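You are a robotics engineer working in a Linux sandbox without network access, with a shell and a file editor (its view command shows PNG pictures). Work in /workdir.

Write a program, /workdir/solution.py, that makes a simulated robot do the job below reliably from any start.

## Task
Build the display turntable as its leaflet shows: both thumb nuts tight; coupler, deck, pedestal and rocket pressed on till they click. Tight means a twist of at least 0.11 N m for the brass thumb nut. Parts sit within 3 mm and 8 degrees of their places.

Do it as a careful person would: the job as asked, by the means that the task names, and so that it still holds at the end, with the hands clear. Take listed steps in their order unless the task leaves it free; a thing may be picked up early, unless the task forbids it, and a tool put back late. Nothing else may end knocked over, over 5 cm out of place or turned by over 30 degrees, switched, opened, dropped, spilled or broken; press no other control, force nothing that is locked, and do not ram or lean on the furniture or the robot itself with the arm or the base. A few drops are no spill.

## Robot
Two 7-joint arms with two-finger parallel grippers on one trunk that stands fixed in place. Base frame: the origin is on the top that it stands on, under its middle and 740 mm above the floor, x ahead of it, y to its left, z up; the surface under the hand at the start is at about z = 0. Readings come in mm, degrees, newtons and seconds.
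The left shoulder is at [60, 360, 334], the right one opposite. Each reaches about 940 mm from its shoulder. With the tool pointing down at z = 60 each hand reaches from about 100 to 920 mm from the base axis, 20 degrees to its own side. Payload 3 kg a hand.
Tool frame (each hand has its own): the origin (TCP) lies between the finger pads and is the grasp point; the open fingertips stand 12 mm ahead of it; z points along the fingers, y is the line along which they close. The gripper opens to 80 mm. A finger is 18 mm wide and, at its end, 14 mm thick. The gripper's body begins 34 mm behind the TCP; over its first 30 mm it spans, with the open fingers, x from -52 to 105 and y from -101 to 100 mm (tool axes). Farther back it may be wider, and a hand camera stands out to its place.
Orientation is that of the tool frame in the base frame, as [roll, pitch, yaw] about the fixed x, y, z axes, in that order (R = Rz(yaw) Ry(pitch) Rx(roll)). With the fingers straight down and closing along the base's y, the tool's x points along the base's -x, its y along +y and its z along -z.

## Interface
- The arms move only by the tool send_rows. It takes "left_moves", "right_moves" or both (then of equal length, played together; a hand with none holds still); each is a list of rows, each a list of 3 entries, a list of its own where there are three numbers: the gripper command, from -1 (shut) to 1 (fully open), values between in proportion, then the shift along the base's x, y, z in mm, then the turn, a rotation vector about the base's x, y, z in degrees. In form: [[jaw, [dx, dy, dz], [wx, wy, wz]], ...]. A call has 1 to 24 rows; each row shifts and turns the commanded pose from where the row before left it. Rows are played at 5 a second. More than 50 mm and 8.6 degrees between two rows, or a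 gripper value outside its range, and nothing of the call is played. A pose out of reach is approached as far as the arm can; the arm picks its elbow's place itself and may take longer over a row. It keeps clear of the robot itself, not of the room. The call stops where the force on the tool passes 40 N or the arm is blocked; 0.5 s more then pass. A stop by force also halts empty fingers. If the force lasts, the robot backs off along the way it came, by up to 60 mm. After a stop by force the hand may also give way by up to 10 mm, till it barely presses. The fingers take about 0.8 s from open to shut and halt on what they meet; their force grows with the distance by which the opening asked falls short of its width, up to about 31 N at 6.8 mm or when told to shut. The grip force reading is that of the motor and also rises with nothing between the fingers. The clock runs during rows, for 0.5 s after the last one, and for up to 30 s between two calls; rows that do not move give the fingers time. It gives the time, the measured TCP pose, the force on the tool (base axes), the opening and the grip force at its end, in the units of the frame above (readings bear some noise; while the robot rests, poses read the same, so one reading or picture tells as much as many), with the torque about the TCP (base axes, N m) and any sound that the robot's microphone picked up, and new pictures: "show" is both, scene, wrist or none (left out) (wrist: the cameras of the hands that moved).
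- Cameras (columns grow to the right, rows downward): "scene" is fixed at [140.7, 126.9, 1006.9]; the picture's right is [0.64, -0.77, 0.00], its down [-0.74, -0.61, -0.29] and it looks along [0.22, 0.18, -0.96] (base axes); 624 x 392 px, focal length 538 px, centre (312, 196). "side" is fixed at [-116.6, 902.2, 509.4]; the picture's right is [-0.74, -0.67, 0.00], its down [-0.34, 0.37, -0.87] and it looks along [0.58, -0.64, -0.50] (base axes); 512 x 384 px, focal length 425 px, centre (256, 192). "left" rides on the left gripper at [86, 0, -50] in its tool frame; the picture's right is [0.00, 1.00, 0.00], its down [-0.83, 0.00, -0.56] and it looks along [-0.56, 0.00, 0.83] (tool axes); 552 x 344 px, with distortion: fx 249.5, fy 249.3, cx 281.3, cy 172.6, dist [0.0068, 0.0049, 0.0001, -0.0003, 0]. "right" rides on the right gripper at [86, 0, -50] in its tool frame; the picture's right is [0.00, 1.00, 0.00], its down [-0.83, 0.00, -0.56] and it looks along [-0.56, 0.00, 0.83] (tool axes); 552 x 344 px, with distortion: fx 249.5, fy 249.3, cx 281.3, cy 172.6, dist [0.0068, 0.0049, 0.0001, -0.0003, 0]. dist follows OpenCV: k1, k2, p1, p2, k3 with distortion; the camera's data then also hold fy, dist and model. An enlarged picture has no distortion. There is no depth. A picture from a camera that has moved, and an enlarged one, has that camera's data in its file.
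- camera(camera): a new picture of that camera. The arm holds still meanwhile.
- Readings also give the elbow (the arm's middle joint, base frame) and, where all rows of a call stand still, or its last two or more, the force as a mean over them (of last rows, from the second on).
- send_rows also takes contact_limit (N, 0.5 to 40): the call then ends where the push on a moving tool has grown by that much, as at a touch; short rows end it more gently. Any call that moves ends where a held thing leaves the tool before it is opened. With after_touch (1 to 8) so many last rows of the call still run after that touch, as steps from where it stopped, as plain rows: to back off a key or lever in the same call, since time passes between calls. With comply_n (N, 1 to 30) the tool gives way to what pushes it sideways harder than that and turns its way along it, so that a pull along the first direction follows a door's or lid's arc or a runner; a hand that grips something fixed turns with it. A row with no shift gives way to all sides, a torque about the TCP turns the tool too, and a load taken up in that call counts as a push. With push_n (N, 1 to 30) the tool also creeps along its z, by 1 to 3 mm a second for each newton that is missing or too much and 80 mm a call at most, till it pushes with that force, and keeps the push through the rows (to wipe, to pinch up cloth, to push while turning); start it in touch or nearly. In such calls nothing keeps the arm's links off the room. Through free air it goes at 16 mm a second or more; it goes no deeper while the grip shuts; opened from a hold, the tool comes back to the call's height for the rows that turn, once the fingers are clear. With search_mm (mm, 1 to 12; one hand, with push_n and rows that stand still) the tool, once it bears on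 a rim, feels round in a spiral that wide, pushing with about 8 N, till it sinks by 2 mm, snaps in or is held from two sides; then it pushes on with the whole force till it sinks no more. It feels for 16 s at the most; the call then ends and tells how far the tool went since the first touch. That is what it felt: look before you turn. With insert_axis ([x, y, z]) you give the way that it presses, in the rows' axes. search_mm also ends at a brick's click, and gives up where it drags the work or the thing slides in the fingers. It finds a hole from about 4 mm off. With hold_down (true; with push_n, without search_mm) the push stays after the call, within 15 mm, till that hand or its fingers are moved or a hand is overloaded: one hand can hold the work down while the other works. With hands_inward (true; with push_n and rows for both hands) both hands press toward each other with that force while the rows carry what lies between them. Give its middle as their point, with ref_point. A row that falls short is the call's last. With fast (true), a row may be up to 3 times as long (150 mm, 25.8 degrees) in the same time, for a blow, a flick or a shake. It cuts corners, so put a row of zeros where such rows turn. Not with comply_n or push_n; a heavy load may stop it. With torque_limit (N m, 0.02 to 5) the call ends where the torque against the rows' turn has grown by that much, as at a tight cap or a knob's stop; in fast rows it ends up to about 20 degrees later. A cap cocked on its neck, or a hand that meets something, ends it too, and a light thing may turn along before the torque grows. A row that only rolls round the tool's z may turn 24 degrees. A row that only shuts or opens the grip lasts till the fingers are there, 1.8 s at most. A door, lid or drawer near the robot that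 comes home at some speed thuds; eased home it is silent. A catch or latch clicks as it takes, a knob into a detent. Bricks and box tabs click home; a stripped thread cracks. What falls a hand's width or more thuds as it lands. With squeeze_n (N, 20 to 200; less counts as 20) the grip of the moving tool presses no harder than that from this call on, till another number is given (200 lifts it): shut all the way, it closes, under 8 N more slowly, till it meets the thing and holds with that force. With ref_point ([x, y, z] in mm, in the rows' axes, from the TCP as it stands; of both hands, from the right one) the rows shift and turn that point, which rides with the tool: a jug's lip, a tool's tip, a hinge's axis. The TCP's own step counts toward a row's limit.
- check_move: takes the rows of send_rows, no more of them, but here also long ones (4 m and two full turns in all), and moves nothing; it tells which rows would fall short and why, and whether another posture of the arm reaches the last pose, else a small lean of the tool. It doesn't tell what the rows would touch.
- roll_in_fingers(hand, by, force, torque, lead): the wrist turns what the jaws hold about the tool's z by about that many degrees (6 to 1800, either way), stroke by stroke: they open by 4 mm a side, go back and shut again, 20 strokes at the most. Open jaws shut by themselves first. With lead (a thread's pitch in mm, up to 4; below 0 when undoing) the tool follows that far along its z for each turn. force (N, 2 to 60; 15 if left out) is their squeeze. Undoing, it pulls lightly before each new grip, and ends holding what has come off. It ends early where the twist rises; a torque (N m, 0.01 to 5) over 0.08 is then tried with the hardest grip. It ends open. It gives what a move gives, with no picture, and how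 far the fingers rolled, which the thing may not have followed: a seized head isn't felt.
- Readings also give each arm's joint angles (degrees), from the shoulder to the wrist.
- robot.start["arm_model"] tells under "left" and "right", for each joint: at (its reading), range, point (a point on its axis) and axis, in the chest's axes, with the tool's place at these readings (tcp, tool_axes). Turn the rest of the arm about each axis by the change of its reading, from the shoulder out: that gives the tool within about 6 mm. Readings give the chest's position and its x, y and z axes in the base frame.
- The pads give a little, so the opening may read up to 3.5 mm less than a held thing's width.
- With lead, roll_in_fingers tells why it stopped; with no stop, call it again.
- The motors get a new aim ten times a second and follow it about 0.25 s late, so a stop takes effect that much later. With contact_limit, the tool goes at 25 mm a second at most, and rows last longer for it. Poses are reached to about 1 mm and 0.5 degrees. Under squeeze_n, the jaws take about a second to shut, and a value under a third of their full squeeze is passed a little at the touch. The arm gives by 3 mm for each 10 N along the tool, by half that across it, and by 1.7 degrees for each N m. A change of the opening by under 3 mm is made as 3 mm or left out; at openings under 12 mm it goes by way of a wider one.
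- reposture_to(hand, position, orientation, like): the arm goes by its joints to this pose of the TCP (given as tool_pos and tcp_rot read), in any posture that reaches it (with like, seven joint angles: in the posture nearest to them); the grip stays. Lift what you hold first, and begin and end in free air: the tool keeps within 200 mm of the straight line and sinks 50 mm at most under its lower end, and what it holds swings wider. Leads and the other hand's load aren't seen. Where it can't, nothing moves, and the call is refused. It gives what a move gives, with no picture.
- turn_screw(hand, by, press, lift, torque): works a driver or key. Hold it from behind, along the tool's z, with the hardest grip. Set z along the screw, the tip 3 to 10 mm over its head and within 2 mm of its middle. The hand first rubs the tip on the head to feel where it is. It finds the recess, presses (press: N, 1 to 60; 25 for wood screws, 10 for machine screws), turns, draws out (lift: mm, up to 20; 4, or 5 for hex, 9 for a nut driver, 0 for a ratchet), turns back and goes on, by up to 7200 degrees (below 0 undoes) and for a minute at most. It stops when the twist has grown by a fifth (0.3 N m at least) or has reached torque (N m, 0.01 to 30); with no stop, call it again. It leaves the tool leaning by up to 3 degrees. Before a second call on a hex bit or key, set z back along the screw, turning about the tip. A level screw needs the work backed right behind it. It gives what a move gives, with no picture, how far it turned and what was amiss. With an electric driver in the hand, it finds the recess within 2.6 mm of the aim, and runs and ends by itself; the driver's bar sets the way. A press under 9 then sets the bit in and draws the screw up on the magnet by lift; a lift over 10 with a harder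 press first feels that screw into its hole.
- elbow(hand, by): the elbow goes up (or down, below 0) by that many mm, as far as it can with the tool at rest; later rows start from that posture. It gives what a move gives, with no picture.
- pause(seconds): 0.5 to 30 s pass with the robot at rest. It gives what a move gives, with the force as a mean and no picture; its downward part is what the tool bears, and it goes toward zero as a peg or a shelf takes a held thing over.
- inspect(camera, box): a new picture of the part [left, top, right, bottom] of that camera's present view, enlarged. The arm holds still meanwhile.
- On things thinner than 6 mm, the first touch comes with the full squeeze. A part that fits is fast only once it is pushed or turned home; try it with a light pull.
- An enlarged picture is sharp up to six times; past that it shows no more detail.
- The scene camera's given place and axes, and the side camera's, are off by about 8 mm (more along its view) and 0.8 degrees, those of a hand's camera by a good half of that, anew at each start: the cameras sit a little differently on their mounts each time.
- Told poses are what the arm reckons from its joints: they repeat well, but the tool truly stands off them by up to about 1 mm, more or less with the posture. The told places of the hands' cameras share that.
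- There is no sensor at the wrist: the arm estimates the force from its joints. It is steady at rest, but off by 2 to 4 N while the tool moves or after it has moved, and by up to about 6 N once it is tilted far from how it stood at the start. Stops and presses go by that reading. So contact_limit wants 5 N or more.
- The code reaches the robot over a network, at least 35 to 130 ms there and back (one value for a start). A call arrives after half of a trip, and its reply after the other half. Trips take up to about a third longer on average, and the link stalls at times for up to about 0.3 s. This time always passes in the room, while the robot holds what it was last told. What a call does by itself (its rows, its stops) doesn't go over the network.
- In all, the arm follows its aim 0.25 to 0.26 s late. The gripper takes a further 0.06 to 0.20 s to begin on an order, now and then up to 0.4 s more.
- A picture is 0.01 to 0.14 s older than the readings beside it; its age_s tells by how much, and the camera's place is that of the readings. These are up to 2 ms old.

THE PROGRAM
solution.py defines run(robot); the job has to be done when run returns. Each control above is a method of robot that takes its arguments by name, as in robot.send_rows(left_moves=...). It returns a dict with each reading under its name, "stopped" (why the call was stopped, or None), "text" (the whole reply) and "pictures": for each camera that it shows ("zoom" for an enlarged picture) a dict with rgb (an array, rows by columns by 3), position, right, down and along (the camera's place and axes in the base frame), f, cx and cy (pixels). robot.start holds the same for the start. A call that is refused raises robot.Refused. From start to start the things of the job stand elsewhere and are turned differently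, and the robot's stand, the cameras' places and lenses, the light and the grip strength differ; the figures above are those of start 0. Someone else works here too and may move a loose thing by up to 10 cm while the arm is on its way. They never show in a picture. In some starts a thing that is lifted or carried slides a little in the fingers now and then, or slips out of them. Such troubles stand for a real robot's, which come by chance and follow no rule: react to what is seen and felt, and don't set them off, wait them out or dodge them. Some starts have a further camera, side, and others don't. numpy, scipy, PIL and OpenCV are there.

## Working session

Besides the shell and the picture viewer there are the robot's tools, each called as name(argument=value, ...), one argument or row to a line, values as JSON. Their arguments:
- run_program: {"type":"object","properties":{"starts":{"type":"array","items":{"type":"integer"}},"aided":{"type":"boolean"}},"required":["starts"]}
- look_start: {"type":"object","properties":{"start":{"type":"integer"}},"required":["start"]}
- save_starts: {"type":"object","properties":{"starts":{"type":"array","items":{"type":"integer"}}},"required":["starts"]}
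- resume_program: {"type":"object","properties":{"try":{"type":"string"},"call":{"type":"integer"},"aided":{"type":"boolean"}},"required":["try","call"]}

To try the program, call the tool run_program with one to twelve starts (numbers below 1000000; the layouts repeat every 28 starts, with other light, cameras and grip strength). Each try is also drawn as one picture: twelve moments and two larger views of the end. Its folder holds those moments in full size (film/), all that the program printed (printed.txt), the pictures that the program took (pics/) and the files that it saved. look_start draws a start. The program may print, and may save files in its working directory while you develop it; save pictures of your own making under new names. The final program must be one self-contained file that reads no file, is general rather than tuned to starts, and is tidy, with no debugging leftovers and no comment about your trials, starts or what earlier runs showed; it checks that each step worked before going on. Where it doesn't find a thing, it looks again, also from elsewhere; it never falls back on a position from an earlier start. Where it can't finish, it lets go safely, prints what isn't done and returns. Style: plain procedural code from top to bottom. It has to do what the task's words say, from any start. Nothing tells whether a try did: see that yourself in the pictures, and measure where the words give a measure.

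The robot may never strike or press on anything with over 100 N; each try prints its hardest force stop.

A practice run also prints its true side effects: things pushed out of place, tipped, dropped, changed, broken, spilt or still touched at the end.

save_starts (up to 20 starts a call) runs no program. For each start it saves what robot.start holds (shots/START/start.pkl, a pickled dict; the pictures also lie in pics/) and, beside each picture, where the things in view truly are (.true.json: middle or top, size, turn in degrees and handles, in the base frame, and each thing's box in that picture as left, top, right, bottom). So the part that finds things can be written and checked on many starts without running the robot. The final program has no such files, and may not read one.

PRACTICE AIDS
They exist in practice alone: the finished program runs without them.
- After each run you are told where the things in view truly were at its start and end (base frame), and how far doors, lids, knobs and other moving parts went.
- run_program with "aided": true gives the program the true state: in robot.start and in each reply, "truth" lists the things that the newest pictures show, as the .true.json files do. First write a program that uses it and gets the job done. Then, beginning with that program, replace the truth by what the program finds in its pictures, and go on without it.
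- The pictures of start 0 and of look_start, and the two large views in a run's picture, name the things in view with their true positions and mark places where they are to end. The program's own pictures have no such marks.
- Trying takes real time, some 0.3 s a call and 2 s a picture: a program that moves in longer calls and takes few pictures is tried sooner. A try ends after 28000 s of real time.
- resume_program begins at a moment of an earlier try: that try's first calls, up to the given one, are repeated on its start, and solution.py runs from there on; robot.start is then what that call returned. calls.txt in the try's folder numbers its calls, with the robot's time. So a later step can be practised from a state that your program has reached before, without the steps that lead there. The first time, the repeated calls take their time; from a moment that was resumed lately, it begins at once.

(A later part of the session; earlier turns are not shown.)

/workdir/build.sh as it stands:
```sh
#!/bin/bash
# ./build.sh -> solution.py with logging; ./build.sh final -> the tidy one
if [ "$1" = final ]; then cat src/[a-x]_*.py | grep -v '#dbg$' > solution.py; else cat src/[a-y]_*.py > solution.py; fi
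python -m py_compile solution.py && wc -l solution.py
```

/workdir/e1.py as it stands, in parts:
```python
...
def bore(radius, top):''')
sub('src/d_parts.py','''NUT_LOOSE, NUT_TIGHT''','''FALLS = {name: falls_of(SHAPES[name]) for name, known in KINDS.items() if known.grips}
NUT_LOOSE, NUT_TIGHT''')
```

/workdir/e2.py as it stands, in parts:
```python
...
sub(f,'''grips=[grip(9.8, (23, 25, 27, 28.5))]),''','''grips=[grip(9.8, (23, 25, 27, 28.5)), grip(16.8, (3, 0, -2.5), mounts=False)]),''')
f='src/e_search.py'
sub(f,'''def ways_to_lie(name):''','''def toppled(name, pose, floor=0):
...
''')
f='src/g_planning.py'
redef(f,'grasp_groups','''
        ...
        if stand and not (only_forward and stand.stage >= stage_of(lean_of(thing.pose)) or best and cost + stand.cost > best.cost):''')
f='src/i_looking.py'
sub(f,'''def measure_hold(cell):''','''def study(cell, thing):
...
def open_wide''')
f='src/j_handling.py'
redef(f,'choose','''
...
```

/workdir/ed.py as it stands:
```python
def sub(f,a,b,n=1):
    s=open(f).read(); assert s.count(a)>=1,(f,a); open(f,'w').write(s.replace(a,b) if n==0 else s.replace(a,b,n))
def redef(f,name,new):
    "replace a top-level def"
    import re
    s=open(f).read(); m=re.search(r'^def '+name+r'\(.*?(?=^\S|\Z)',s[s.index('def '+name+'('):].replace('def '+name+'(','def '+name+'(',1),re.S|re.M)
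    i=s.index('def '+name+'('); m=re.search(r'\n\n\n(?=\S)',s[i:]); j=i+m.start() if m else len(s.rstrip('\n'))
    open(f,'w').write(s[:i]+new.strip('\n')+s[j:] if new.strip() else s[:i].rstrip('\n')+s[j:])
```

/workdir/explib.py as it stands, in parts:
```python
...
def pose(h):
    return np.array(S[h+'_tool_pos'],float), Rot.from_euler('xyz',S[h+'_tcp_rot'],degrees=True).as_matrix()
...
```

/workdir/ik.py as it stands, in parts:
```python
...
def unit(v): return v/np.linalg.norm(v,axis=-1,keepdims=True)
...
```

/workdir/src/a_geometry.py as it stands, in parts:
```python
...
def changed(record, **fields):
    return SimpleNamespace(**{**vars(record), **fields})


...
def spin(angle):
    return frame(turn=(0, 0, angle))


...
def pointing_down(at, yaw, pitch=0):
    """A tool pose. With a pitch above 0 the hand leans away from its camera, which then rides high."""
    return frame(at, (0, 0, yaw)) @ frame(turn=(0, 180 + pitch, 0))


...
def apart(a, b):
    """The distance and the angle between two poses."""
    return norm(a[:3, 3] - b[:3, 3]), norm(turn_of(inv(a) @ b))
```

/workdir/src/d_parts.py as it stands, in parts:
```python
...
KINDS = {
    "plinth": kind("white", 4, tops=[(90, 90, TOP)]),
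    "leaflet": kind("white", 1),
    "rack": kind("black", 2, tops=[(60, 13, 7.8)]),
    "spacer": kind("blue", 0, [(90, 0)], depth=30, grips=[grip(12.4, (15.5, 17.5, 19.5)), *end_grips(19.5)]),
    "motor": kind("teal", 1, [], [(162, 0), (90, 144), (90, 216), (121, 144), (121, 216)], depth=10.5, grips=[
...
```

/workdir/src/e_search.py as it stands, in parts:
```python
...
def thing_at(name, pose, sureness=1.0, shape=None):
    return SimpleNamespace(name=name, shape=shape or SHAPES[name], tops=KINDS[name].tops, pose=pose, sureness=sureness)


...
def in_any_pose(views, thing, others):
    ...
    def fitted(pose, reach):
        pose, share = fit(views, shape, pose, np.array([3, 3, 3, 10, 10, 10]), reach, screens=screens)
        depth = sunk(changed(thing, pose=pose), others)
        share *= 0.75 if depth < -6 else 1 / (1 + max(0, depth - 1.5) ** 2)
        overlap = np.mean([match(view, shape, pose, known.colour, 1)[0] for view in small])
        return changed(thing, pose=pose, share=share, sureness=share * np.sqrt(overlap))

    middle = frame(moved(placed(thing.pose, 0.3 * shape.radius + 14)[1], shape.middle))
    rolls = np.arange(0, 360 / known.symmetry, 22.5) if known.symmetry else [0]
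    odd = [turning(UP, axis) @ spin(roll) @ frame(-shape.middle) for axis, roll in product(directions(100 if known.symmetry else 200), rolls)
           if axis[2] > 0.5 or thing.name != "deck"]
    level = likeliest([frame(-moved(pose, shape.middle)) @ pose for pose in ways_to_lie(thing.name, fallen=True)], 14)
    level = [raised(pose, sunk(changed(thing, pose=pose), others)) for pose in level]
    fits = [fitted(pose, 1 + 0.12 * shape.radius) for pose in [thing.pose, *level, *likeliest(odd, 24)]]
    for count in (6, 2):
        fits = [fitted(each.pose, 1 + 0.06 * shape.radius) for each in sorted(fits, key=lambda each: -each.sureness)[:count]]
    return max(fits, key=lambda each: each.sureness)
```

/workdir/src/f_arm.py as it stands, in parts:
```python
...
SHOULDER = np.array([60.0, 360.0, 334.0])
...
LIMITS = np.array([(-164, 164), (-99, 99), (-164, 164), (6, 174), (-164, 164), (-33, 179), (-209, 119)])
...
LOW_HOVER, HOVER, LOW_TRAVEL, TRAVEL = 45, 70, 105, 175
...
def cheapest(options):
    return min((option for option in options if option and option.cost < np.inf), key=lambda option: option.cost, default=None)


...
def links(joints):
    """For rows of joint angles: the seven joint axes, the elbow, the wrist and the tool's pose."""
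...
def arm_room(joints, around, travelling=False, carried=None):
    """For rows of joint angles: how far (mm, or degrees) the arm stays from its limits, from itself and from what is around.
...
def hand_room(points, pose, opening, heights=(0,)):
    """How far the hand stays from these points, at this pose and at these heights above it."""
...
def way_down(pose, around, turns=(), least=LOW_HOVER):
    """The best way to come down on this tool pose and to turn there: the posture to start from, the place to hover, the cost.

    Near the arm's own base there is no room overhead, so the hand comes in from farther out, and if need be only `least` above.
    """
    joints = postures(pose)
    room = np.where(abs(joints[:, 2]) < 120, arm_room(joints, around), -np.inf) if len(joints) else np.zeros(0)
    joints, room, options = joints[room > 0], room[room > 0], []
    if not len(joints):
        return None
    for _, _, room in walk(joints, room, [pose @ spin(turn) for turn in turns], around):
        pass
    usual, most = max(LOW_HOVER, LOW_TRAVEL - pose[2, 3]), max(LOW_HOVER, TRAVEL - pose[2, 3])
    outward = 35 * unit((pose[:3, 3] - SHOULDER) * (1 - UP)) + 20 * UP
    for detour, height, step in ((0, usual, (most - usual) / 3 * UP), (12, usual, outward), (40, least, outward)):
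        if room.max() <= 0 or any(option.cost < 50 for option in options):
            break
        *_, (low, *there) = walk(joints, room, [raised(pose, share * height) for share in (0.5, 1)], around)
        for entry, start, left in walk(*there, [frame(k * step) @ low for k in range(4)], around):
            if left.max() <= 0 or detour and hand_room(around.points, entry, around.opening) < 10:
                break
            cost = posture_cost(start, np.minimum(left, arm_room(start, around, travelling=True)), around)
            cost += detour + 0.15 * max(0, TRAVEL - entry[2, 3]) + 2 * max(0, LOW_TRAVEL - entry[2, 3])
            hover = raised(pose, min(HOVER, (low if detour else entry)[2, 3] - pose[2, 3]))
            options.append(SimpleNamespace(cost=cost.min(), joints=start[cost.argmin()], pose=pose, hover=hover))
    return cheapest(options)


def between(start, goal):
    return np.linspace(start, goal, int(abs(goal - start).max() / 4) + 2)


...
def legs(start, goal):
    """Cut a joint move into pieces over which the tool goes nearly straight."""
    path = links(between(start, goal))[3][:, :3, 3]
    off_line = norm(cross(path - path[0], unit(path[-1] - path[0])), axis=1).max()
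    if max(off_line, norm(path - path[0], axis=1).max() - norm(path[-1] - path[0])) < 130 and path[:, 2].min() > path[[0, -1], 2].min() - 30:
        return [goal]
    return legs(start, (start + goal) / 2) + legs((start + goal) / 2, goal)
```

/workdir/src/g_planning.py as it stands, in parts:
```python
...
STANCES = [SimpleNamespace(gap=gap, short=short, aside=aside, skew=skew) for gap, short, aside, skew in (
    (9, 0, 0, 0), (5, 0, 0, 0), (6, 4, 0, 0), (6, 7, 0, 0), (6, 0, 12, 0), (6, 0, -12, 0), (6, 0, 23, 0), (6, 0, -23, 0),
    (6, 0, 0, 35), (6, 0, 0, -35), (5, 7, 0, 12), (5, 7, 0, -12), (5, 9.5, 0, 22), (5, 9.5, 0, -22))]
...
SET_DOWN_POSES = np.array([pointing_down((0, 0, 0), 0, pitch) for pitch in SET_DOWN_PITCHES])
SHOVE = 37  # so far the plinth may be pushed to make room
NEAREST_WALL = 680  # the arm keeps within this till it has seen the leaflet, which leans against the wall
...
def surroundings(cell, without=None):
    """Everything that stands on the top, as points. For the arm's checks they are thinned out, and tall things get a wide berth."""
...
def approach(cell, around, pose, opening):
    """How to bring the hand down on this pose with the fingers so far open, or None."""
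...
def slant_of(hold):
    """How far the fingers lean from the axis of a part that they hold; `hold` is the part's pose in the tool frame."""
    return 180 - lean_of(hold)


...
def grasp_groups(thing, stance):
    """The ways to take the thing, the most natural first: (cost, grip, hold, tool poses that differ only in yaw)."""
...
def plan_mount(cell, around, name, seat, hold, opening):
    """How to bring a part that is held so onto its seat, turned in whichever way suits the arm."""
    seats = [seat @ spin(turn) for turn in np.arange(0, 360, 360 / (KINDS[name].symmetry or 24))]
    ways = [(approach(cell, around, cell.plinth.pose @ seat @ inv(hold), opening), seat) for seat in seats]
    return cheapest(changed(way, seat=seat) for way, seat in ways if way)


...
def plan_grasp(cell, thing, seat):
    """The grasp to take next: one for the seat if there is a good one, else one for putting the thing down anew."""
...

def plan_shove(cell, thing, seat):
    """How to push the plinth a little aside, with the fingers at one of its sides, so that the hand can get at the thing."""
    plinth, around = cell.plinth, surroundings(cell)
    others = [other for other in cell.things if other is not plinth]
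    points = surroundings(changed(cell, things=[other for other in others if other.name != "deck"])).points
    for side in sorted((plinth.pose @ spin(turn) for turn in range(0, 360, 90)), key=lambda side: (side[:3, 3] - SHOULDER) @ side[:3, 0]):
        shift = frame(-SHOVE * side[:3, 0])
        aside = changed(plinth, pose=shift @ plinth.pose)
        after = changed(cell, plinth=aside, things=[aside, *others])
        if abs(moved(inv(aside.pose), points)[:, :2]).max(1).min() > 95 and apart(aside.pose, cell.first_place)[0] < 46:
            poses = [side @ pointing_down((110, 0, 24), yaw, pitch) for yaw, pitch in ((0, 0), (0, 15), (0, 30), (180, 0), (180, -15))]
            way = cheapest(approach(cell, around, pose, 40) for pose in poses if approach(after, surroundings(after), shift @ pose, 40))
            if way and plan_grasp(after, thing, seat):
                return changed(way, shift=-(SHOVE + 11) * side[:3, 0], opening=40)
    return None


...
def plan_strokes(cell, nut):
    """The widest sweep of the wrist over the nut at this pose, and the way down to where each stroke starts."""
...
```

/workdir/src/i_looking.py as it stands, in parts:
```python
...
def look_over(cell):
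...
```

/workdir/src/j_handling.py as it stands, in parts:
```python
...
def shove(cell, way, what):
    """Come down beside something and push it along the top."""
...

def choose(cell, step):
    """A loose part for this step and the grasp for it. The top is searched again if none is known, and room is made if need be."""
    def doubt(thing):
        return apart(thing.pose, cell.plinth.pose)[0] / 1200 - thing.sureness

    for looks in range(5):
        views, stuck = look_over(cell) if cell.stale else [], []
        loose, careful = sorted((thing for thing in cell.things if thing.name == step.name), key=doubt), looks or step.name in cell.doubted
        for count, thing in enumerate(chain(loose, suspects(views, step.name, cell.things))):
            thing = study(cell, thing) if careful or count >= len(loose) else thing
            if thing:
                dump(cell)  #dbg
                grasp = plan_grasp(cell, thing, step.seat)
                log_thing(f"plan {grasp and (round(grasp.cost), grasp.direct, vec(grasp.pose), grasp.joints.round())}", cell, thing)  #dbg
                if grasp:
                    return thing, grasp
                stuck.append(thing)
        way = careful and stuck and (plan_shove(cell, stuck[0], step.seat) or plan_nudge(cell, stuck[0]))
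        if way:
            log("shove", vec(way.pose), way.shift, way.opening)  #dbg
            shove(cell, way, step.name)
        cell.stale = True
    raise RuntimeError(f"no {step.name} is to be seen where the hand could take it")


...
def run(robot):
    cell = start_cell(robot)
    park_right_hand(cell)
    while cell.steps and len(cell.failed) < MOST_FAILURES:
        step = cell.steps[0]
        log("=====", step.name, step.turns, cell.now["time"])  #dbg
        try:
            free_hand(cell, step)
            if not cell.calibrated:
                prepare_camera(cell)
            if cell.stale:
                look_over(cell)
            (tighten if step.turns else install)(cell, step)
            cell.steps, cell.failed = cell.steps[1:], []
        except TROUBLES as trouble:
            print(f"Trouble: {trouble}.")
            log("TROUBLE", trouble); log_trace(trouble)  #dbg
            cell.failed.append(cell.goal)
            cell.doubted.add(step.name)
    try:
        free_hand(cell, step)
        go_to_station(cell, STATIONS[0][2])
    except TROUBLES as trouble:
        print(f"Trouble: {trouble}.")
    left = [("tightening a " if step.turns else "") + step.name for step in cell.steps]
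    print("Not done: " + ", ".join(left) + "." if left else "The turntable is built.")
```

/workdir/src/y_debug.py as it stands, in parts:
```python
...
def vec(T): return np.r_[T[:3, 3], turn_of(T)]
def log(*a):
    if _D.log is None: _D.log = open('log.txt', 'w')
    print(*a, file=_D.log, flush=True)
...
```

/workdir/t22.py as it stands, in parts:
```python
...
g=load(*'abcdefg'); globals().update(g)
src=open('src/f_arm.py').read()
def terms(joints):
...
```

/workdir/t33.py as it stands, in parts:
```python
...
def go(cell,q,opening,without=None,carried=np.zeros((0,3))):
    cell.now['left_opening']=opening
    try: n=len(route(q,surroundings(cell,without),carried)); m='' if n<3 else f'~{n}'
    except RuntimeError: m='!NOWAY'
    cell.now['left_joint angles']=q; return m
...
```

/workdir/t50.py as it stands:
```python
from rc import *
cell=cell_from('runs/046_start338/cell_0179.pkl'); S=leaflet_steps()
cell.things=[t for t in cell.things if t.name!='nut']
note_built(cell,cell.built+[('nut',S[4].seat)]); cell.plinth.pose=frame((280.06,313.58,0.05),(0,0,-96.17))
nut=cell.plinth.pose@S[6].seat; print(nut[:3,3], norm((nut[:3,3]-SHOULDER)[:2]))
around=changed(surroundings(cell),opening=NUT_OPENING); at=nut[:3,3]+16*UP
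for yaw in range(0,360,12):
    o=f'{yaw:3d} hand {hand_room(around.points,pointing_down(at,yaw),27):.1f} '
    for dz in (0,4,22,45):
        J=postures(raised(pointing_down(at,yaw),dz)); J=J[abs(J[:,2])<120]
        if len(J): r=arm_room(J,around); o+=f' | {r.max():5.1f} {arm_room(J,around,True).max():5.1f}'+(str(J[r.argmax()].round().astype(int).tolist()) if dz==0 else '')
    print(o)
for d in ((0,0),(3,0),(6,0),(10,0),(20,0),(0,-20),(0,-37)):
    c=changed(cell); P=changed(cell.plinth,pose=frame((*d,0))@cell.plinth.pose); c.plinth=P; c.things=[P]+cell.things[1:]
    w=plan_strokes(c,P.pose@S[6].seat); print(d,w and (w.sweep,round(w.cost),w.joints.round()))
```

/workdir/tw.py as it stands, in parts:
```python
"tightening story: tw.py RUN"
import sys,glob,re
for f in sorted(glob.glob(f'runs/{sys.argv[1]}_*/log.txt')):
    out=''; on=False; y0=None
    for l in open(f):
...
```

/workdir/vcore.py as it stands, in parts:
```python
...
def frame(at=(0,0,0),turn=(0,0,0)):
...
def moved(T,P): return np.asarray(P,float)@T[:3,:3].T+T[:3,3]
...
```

```bash
cd /workdir; export OMP_NUM_THREADS=1 OPENBLAS_NUM_THREADS=1; cp -r src src_bak8; cat > p4.py <<'EOF'
from ed import *
d='src/d_parts.py'; e='src/e_search.py'; f='src/f_arm.py'; g='src/g_planning.py'; i='src/i_looking.py'; j='src/j_handling.py'
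redef(f,'route','''def near_room(joints, around, carried):
    """For rows of joint angles: exactly how far the hand and its load stay from the things around, up to 12 mm."""
    tools = links(joints)[3]
    load = [around.fine_tree.query(moved(tool, carried), distance_upper_bound=12)[0].min(initial=12) for tool in tools]
    return np.minimum(load, [hand_room(around.points, tool, around.opening) for tool in tools])


def route(goal, around, carried):
    """Postures to go through, joint by joint, so that the arm and its load stay clear and the hand stays high.

    Where an end of the way is cramped, that much less room will do near it.
    """
    def clear(joints):
        at = links(joints)[3][:, :3, 3]
        from_ends = norm(at[:, None] - ends, axis=2)
        room = arm_room(joints, around, True, carried)
        if at[:, 2].min() < ends[:, 2].min(initial=TRAVEL) - 25 or (room + (lack - 0.1 * from_ends).max(1, initial=0)).min() < -2:
            return False
        needed = (room_at_ends - 1 + 0.1 * from_ends).min(1, initial=11)
        return room.min() > 0 or (near_room(joints[room <= 0], around, carried) > needed[room <= 0]).all()

    start, chance = around.joints, np.random.default_rng(len(around.refused))
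    both, around = np.array([start, goal]), changed(around, fine_tree=cKDTree(around.points))
    ends, lack, room_at_ends = links(both)[3][:, :3, 3], -arm_room(both, around, True, carried), near_room(both, around, carried)
    detours = [[]] + [[start + (goal - start) * chance.uniform(0.1, 0.9) + chance.normal(0, spread, 7) * (1, 1, 0.5, 1, 1, 1, 1)]
                      for spread in np.linspace(5, 45, 600)]
    for detour in detours:
        stops = [start, *(np.clip(joints, LIMITS[:, 0] + 8, LIMITS[:, 1] - 8) for joints in detour), goal]
        if clear(np.array(stops)) and all(clear(between(a, b)) for a, b in zip(stops, stops[1:])):
            return [joints for a, b in zip(stops, stops[1:]) for joints in legs(a, b)]
    raise RuntimeError("there is no clear way for the arm")
''')
sub(f,'abs(goal - start).max() / 4) + 2)','abs(goal - start).max() / 3) + 2)')
sub(f,'max(LOW_HOVER, TRAVEL - pose[2, 3])','max(HOVER + 20, TRAVEL - pose[2, 3])')
sub(f,'around.opening) < 10:','around.opening) < 6:')
sub(f,'0.15 * max(0, TRAVEL - entry[2, 3])','0.15 * max(0, pose[2, 3] + most - entry[2, 3])')
redef(g,'plan_shove','''def seat_in_reach(cell, step):
    """Whether the hand could work at this step's seat, as the plinth now stands."""
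    if step.turns:
        return plan_strokes(cell, cell.plinth.pose @ step.seat)
    around = surroundings(cell)
    return any(plan_mount(cell, around, step.name, step.seat, hold, place.release)
               for cost, place, hold, _ in grasp_groups(thing_at(step.name, np.eye(4)), STANCES[0])
               if place.mounts and cost < 32 and slant_of(hold) <= KINDS[step.name].most_slant)


def plan_shove(cell, helps):
    """How to push the plinth a little aside, with the fingers at one of its sides, to where `helps` finds a way to go on."""
    plinth, around = cell.plinth, surroundings(cell)
    others = [other for other in cell.things if other is not plinth]
    points = surroundings(changed(cell, things=[other for other in others if other.name != "deck"])).points
    sides = sorted((plinth.pose @ spin(turn) for turn in range(0, 360, 90)), key=lambda side: (side[:3, 3] - SHOULDER) @ side[:3, 0])
    farthest = max(46, apart(plinth.pose, cell.first_place)[0])
    for length, side in product(SHOVES, sides):
        shift = frame(-length * side[:3, 0])
        aside = changed(plinth, pose=shift @ plinth.pose)
        after = changed(cell, plinth=aside, things=[aside, *others])
        if abs(moved(inv(aside.pose), points)[:, :2]).max(1).min() > 95 and apart(aside.pose, cell.first_place)[0] < farthest:
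            poses = [side @ pointing_down((110, 0, 24), yaw, pitch) for yaw, pitch in ((0, 0), (0, 15), (0, 30), (180, 0), (180, -15))]
            way = cheapest(approach(cell, around, pose, 40) for pose in poses if approach(after, surroundings(after), shift @ pose, 40))
            if way and helps(after):
                return changed(way, shift=-(length + 11) * side[:3, 0], opening=40)
    return None
''')
sub(g,'SHOVE = 37  #','SHOVES = (37, 20)  #')
sub(j,'plan_shove(cell, stuck[0], step.seat)','plan_shove(cell, lambda after: plan_grasp(after, stuck[0], step.seat))')
sub(j,'''def choose(cell, step):''','''def make_room(cell, step):
    """Push the plinth a little aside if the hand can't work at this step's seat as it stands."""
    way = not seat_in_reach(cell, step) and plan_shove(cell, lambda after: seat_in_reach(after, step))
    if way:
        log("make room", vec(way.pose), way.shift)  #dbg
        shove(cell, way, "plinth")
        look_over(cell)


def choose(cell, step):''')
sub(j,'''            (tighten if step.turns''','''            if cell.failed:
                make_room(cell, step)
            (tighten if step.turns''')
sub(e,'''           if axis[2] > 0.5 or thing.name != "deck"]''','''           if axis[2] > lowest_axis]''')
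sub(e,'''    rolls = np.arange(0, 360 / known.symmetry, 22.5)''','''    lowest_axis = {"deck": 0.5, "spacer": -0.05}.get(thing.name, -2)  # a deck falls flat; a spacer is the same either way up
    rolls = np.arange(0, 360 / known.symmetry, 22.5)''')
EOF
python p4.py && ./build.sh && python t50.py | tail -7; cat t33.py
```

```text
2033 solution.py
(0, 0) (72, 158, array([-46.,  10.,  71., 157., 155., -22.,  84.]))
(3, 0) (72, 157, array([-45.,  10.,  70., 156., 154., -22.,  85.]))
(6, 0) (72, 156, array([-45.,  11.,  70., 156., 153., -23.,  86.]))
(10, 0) (72, 150, array([-64.,  10.,  88., 155., 158., -27.,  79.]))
(20, 0) (96, 144, array([-87.,  10., 110., 159., 157., -26., -64.]))
(0, -20) (72, 157, array([-37.,  10.,  68., 156., 154., -23.,  90.]))
(0, -37) (72, 156, array([-28.,  10.,  62., 154., 156., -23.,  92.]))
from t26 import *
def go(cell,q,opening,without=None,carried=np.zeros((0,3))):
    cell.now['left_opening']=opening
    try: n=len(route(q,surroundings(cell,without),carried)); m='' if n<3 else f'~{n}'
    except RuntimeError: m='!NOWAY'
    cell.now['left_joint angles']=q; return m
def load_of(th,hold): c=th.shape.corners; return moved(hold,c[::max(1,len(c)//24)])
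def do(cell,th,seat):
    name=th.name; msg=name[:3]
    for k in range(5):
        g=plan_grasp(cell,th,seat)
        if not g:
            w=plan_shove(cell,th,seat)
            if not w:
                w=plan_nudge(cell,th)
                if not w: return msg+f':NOGRASP@{th.pose[0,3]:.0f},{th.pose[1,3]:.0f}',seat
                th.pose=frame(w.shift-5*unit(w.shift))@th.pose; msg+=f':NUDGE{w.shift[:2].round()}'+go(cell,w.joints,0); continue
            cell.plinth.pose=frame(unit(w.shift)*SHOVE)@cell.plinth.pose; msg+=':SHOVE'+go(cell,w.joints,40); continue
        st=g.grip.stance; hold=hold_at(g.pose,g.grip,th); msg+=(f"<{STANCES.index(st)}>" if st is not STANCES[0] else "")+f":{g.cost:.0f}"+(f"p{pitch(g.pose):.0f}" if abs(pitch(g.pose))>1 else '')+('f' if abs(g.joints[4])>90 else '')+go(cell,g.joints,g.grip.opening)
        if g.direct:
            m=plan_mount(cell,surroundings(cell,th),name,seat,hold,g.grip.release)
            return msg+(f'>f{m.cost:.0f}' if abs(m.joints[4])>90 else '')+(f">p{pitch(m.pose):.0f}" if abs(pitch(m.pose))>1 else '')+go(cell,m.joints,g.grip.width,th,load_of(th,hold)),m.seat
        d=plan_set_down(cell,th,hold,g.grip.release,seat)
        if not d: return msg+':NOSPOT',seat
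        msg+=f"(S p{pitch(d.pose):.0f} l{lean_of(d.pose@hold):.0f})"+go(cell,d.joints,g.grip.width,th,load_of(th,hold)); th.pose=d.result.pose
    return msg+':LOOP',seat
def cell_of(s):
    cell=mkcell(s); cell.now['left_opening']=80; cell.now['left_joint angles']=np.array([50,-10,0,120,0,80,50.]); cell.first_place=cell.plinth.pose; return cell
def mount(cell,th,seat):
    P=cell.plinth; cell.things=[t for t in cell.things if t is not th]; P.shape=joined([(P.shape,np.eye(4)),(th.shape,seat)])
if __name__=='__main__':
  for s in map(int,sys.argv[1:]):
    cell=cell_of(s); P=cell.plinth; out=[]; t0=time.time()
    for name,seat in [(q.name,q.seat) for q in leaflet_steps() if not q.turns]:
        c=[t for t in cell.things if t.name==name]
        if not c: out.append(name[:3]+':absent'); continue
        msg,seat=do(cell,c[0],seat)
        if name=='nut':
            seat=raised(seat,NUT_TIGHT-NUT_LOOSE); cell.things=[t for t in cell.things if t is not c[0]]; w=plan_strokes(cell,P.pose@seat); msg+=f"[{w.sweep} c{w.cost:.0f}{'f'*int(abs(w.joints[4])>90)}{go(cell,w.joints,24)}]" if w else '[NOSWEEP]'
        mount(cell,c[0],seat); out.append(msg)
    print(s,f"{time.time()-t0:.0f}s",*out,flush=True)
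```

```bash
cd /workdir; export OMP_NUM_THREADS=1 OPENBLAS_NUM_THREADS=1; python - <<'EOF'
from ed import *
sub('t33.py','w=plan_shove(cell,th,seat)','w=plan_shove(cell,lambda after: plan_grasp(after,th,seat))')
sub('t33.py','unit(w.shift)*SHOVE','w.shift-11*unit(w.shift)')
sub('t33.py',"        if name=='nut':\n","        if not seat_in_reach(cell,SimpleNamespace(name=name,seat=seat,turns=False)): msg+='!UNREACH'\n        if name=='nut':\n")
sub('t33.py','    print(s,f"{time','    out.append("end"+go(cell,np.array([12.,-7,9,117,12,101,19]),80))\n    print(s,f"{time')
EOF
(timeout 500 python t33.py 2 5 > v/o1.txt 2>&1 & timeout 500 python t33.py 9 15 > v/o2.txt 2>&1; wait); cat v/o1.txt v/o2.txt
```

```text
2 89s spa:57>f39 spa:115p35f>p35 mot:89p-10f>f19>p-10 nut:51>f40[96 c91f] nut:116>f84[72 c167f] pos:49>f40 pos:58>f41 pos:103p-10>f46>p-10 pos:31p-5(S p-5 l0):15(S p-0 l0):144p15>f96>p15 cou:89p60(S p60 l0):50>f42 dec:83f>f42 ped:67>f59 roc:114p35>p-60!UNREACH end
5 42s spa:91f spa:37 mot:79p-5f>p-5 nut:65f[120 c67] nut:32[120 c83] pos:59p-10f>p-10 pos:36 pos:46>f40 pos:70p5>p5 cou:75p55(S p55 l0):25 dec:41 ped:33 roc:109p45>p-57 end
9 63s spa:48>f38 spa:81>f81 mot:79f>f48~3 nut:45>f39[120 c91f] nut:144f>f70[96 c131f] pos:92p55(S p55 l0):64>f44 pos:70p-15>p-15 pos:123p20>p20 pos:123p-10f>f49>p-10 cou:67f>f36 dec:124f>f53 ped:88>f73 roc:122p35>p-60!UNREACH end
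15 83s spa:48>f39 spa:35 mot:68p5f>p5 nut:SHOVE:115p50(S p50 l0):38[96 c85] nut:23[96 c72] pos:34 pos:43>f39 pos:27 pos:42 cou:80p60(S p60 l0):28 dec:28 ped:49p30(S p30 l0):34 roc:40(S p-0 l102):112p45>p-57 end
```

```bash
cd /workdir; export OMP_NUM_THREADS=1 OPENBLAS_NUM_THREADS=1; python - <<'EOF'
from ed import *
sub('src/g_planning.py','''               for cost, place, hold, _ in grasp_groups(thing_at(step.name, np.eye(4)), STANCES[0])
               if place.mounts and cost < 32 and slant_of''','''               for _, place, hold, _ in grasp_groups(thing_at(step.name, np.eye(4)), STANCES[0])
               if place.mounts and slant_of''')
EOF
./build.sh; (nohup python t33.py 0 1 2 3 4 6 7 8 10 11 12 13 14 > v/o1.txt 2>&1 &); (nohup python t33.py 16 17 18 19 20 21 22 23 24 25 26 27 9 > v/o2.txt 2>&1 &)
```

```text
2033 solution.py
```

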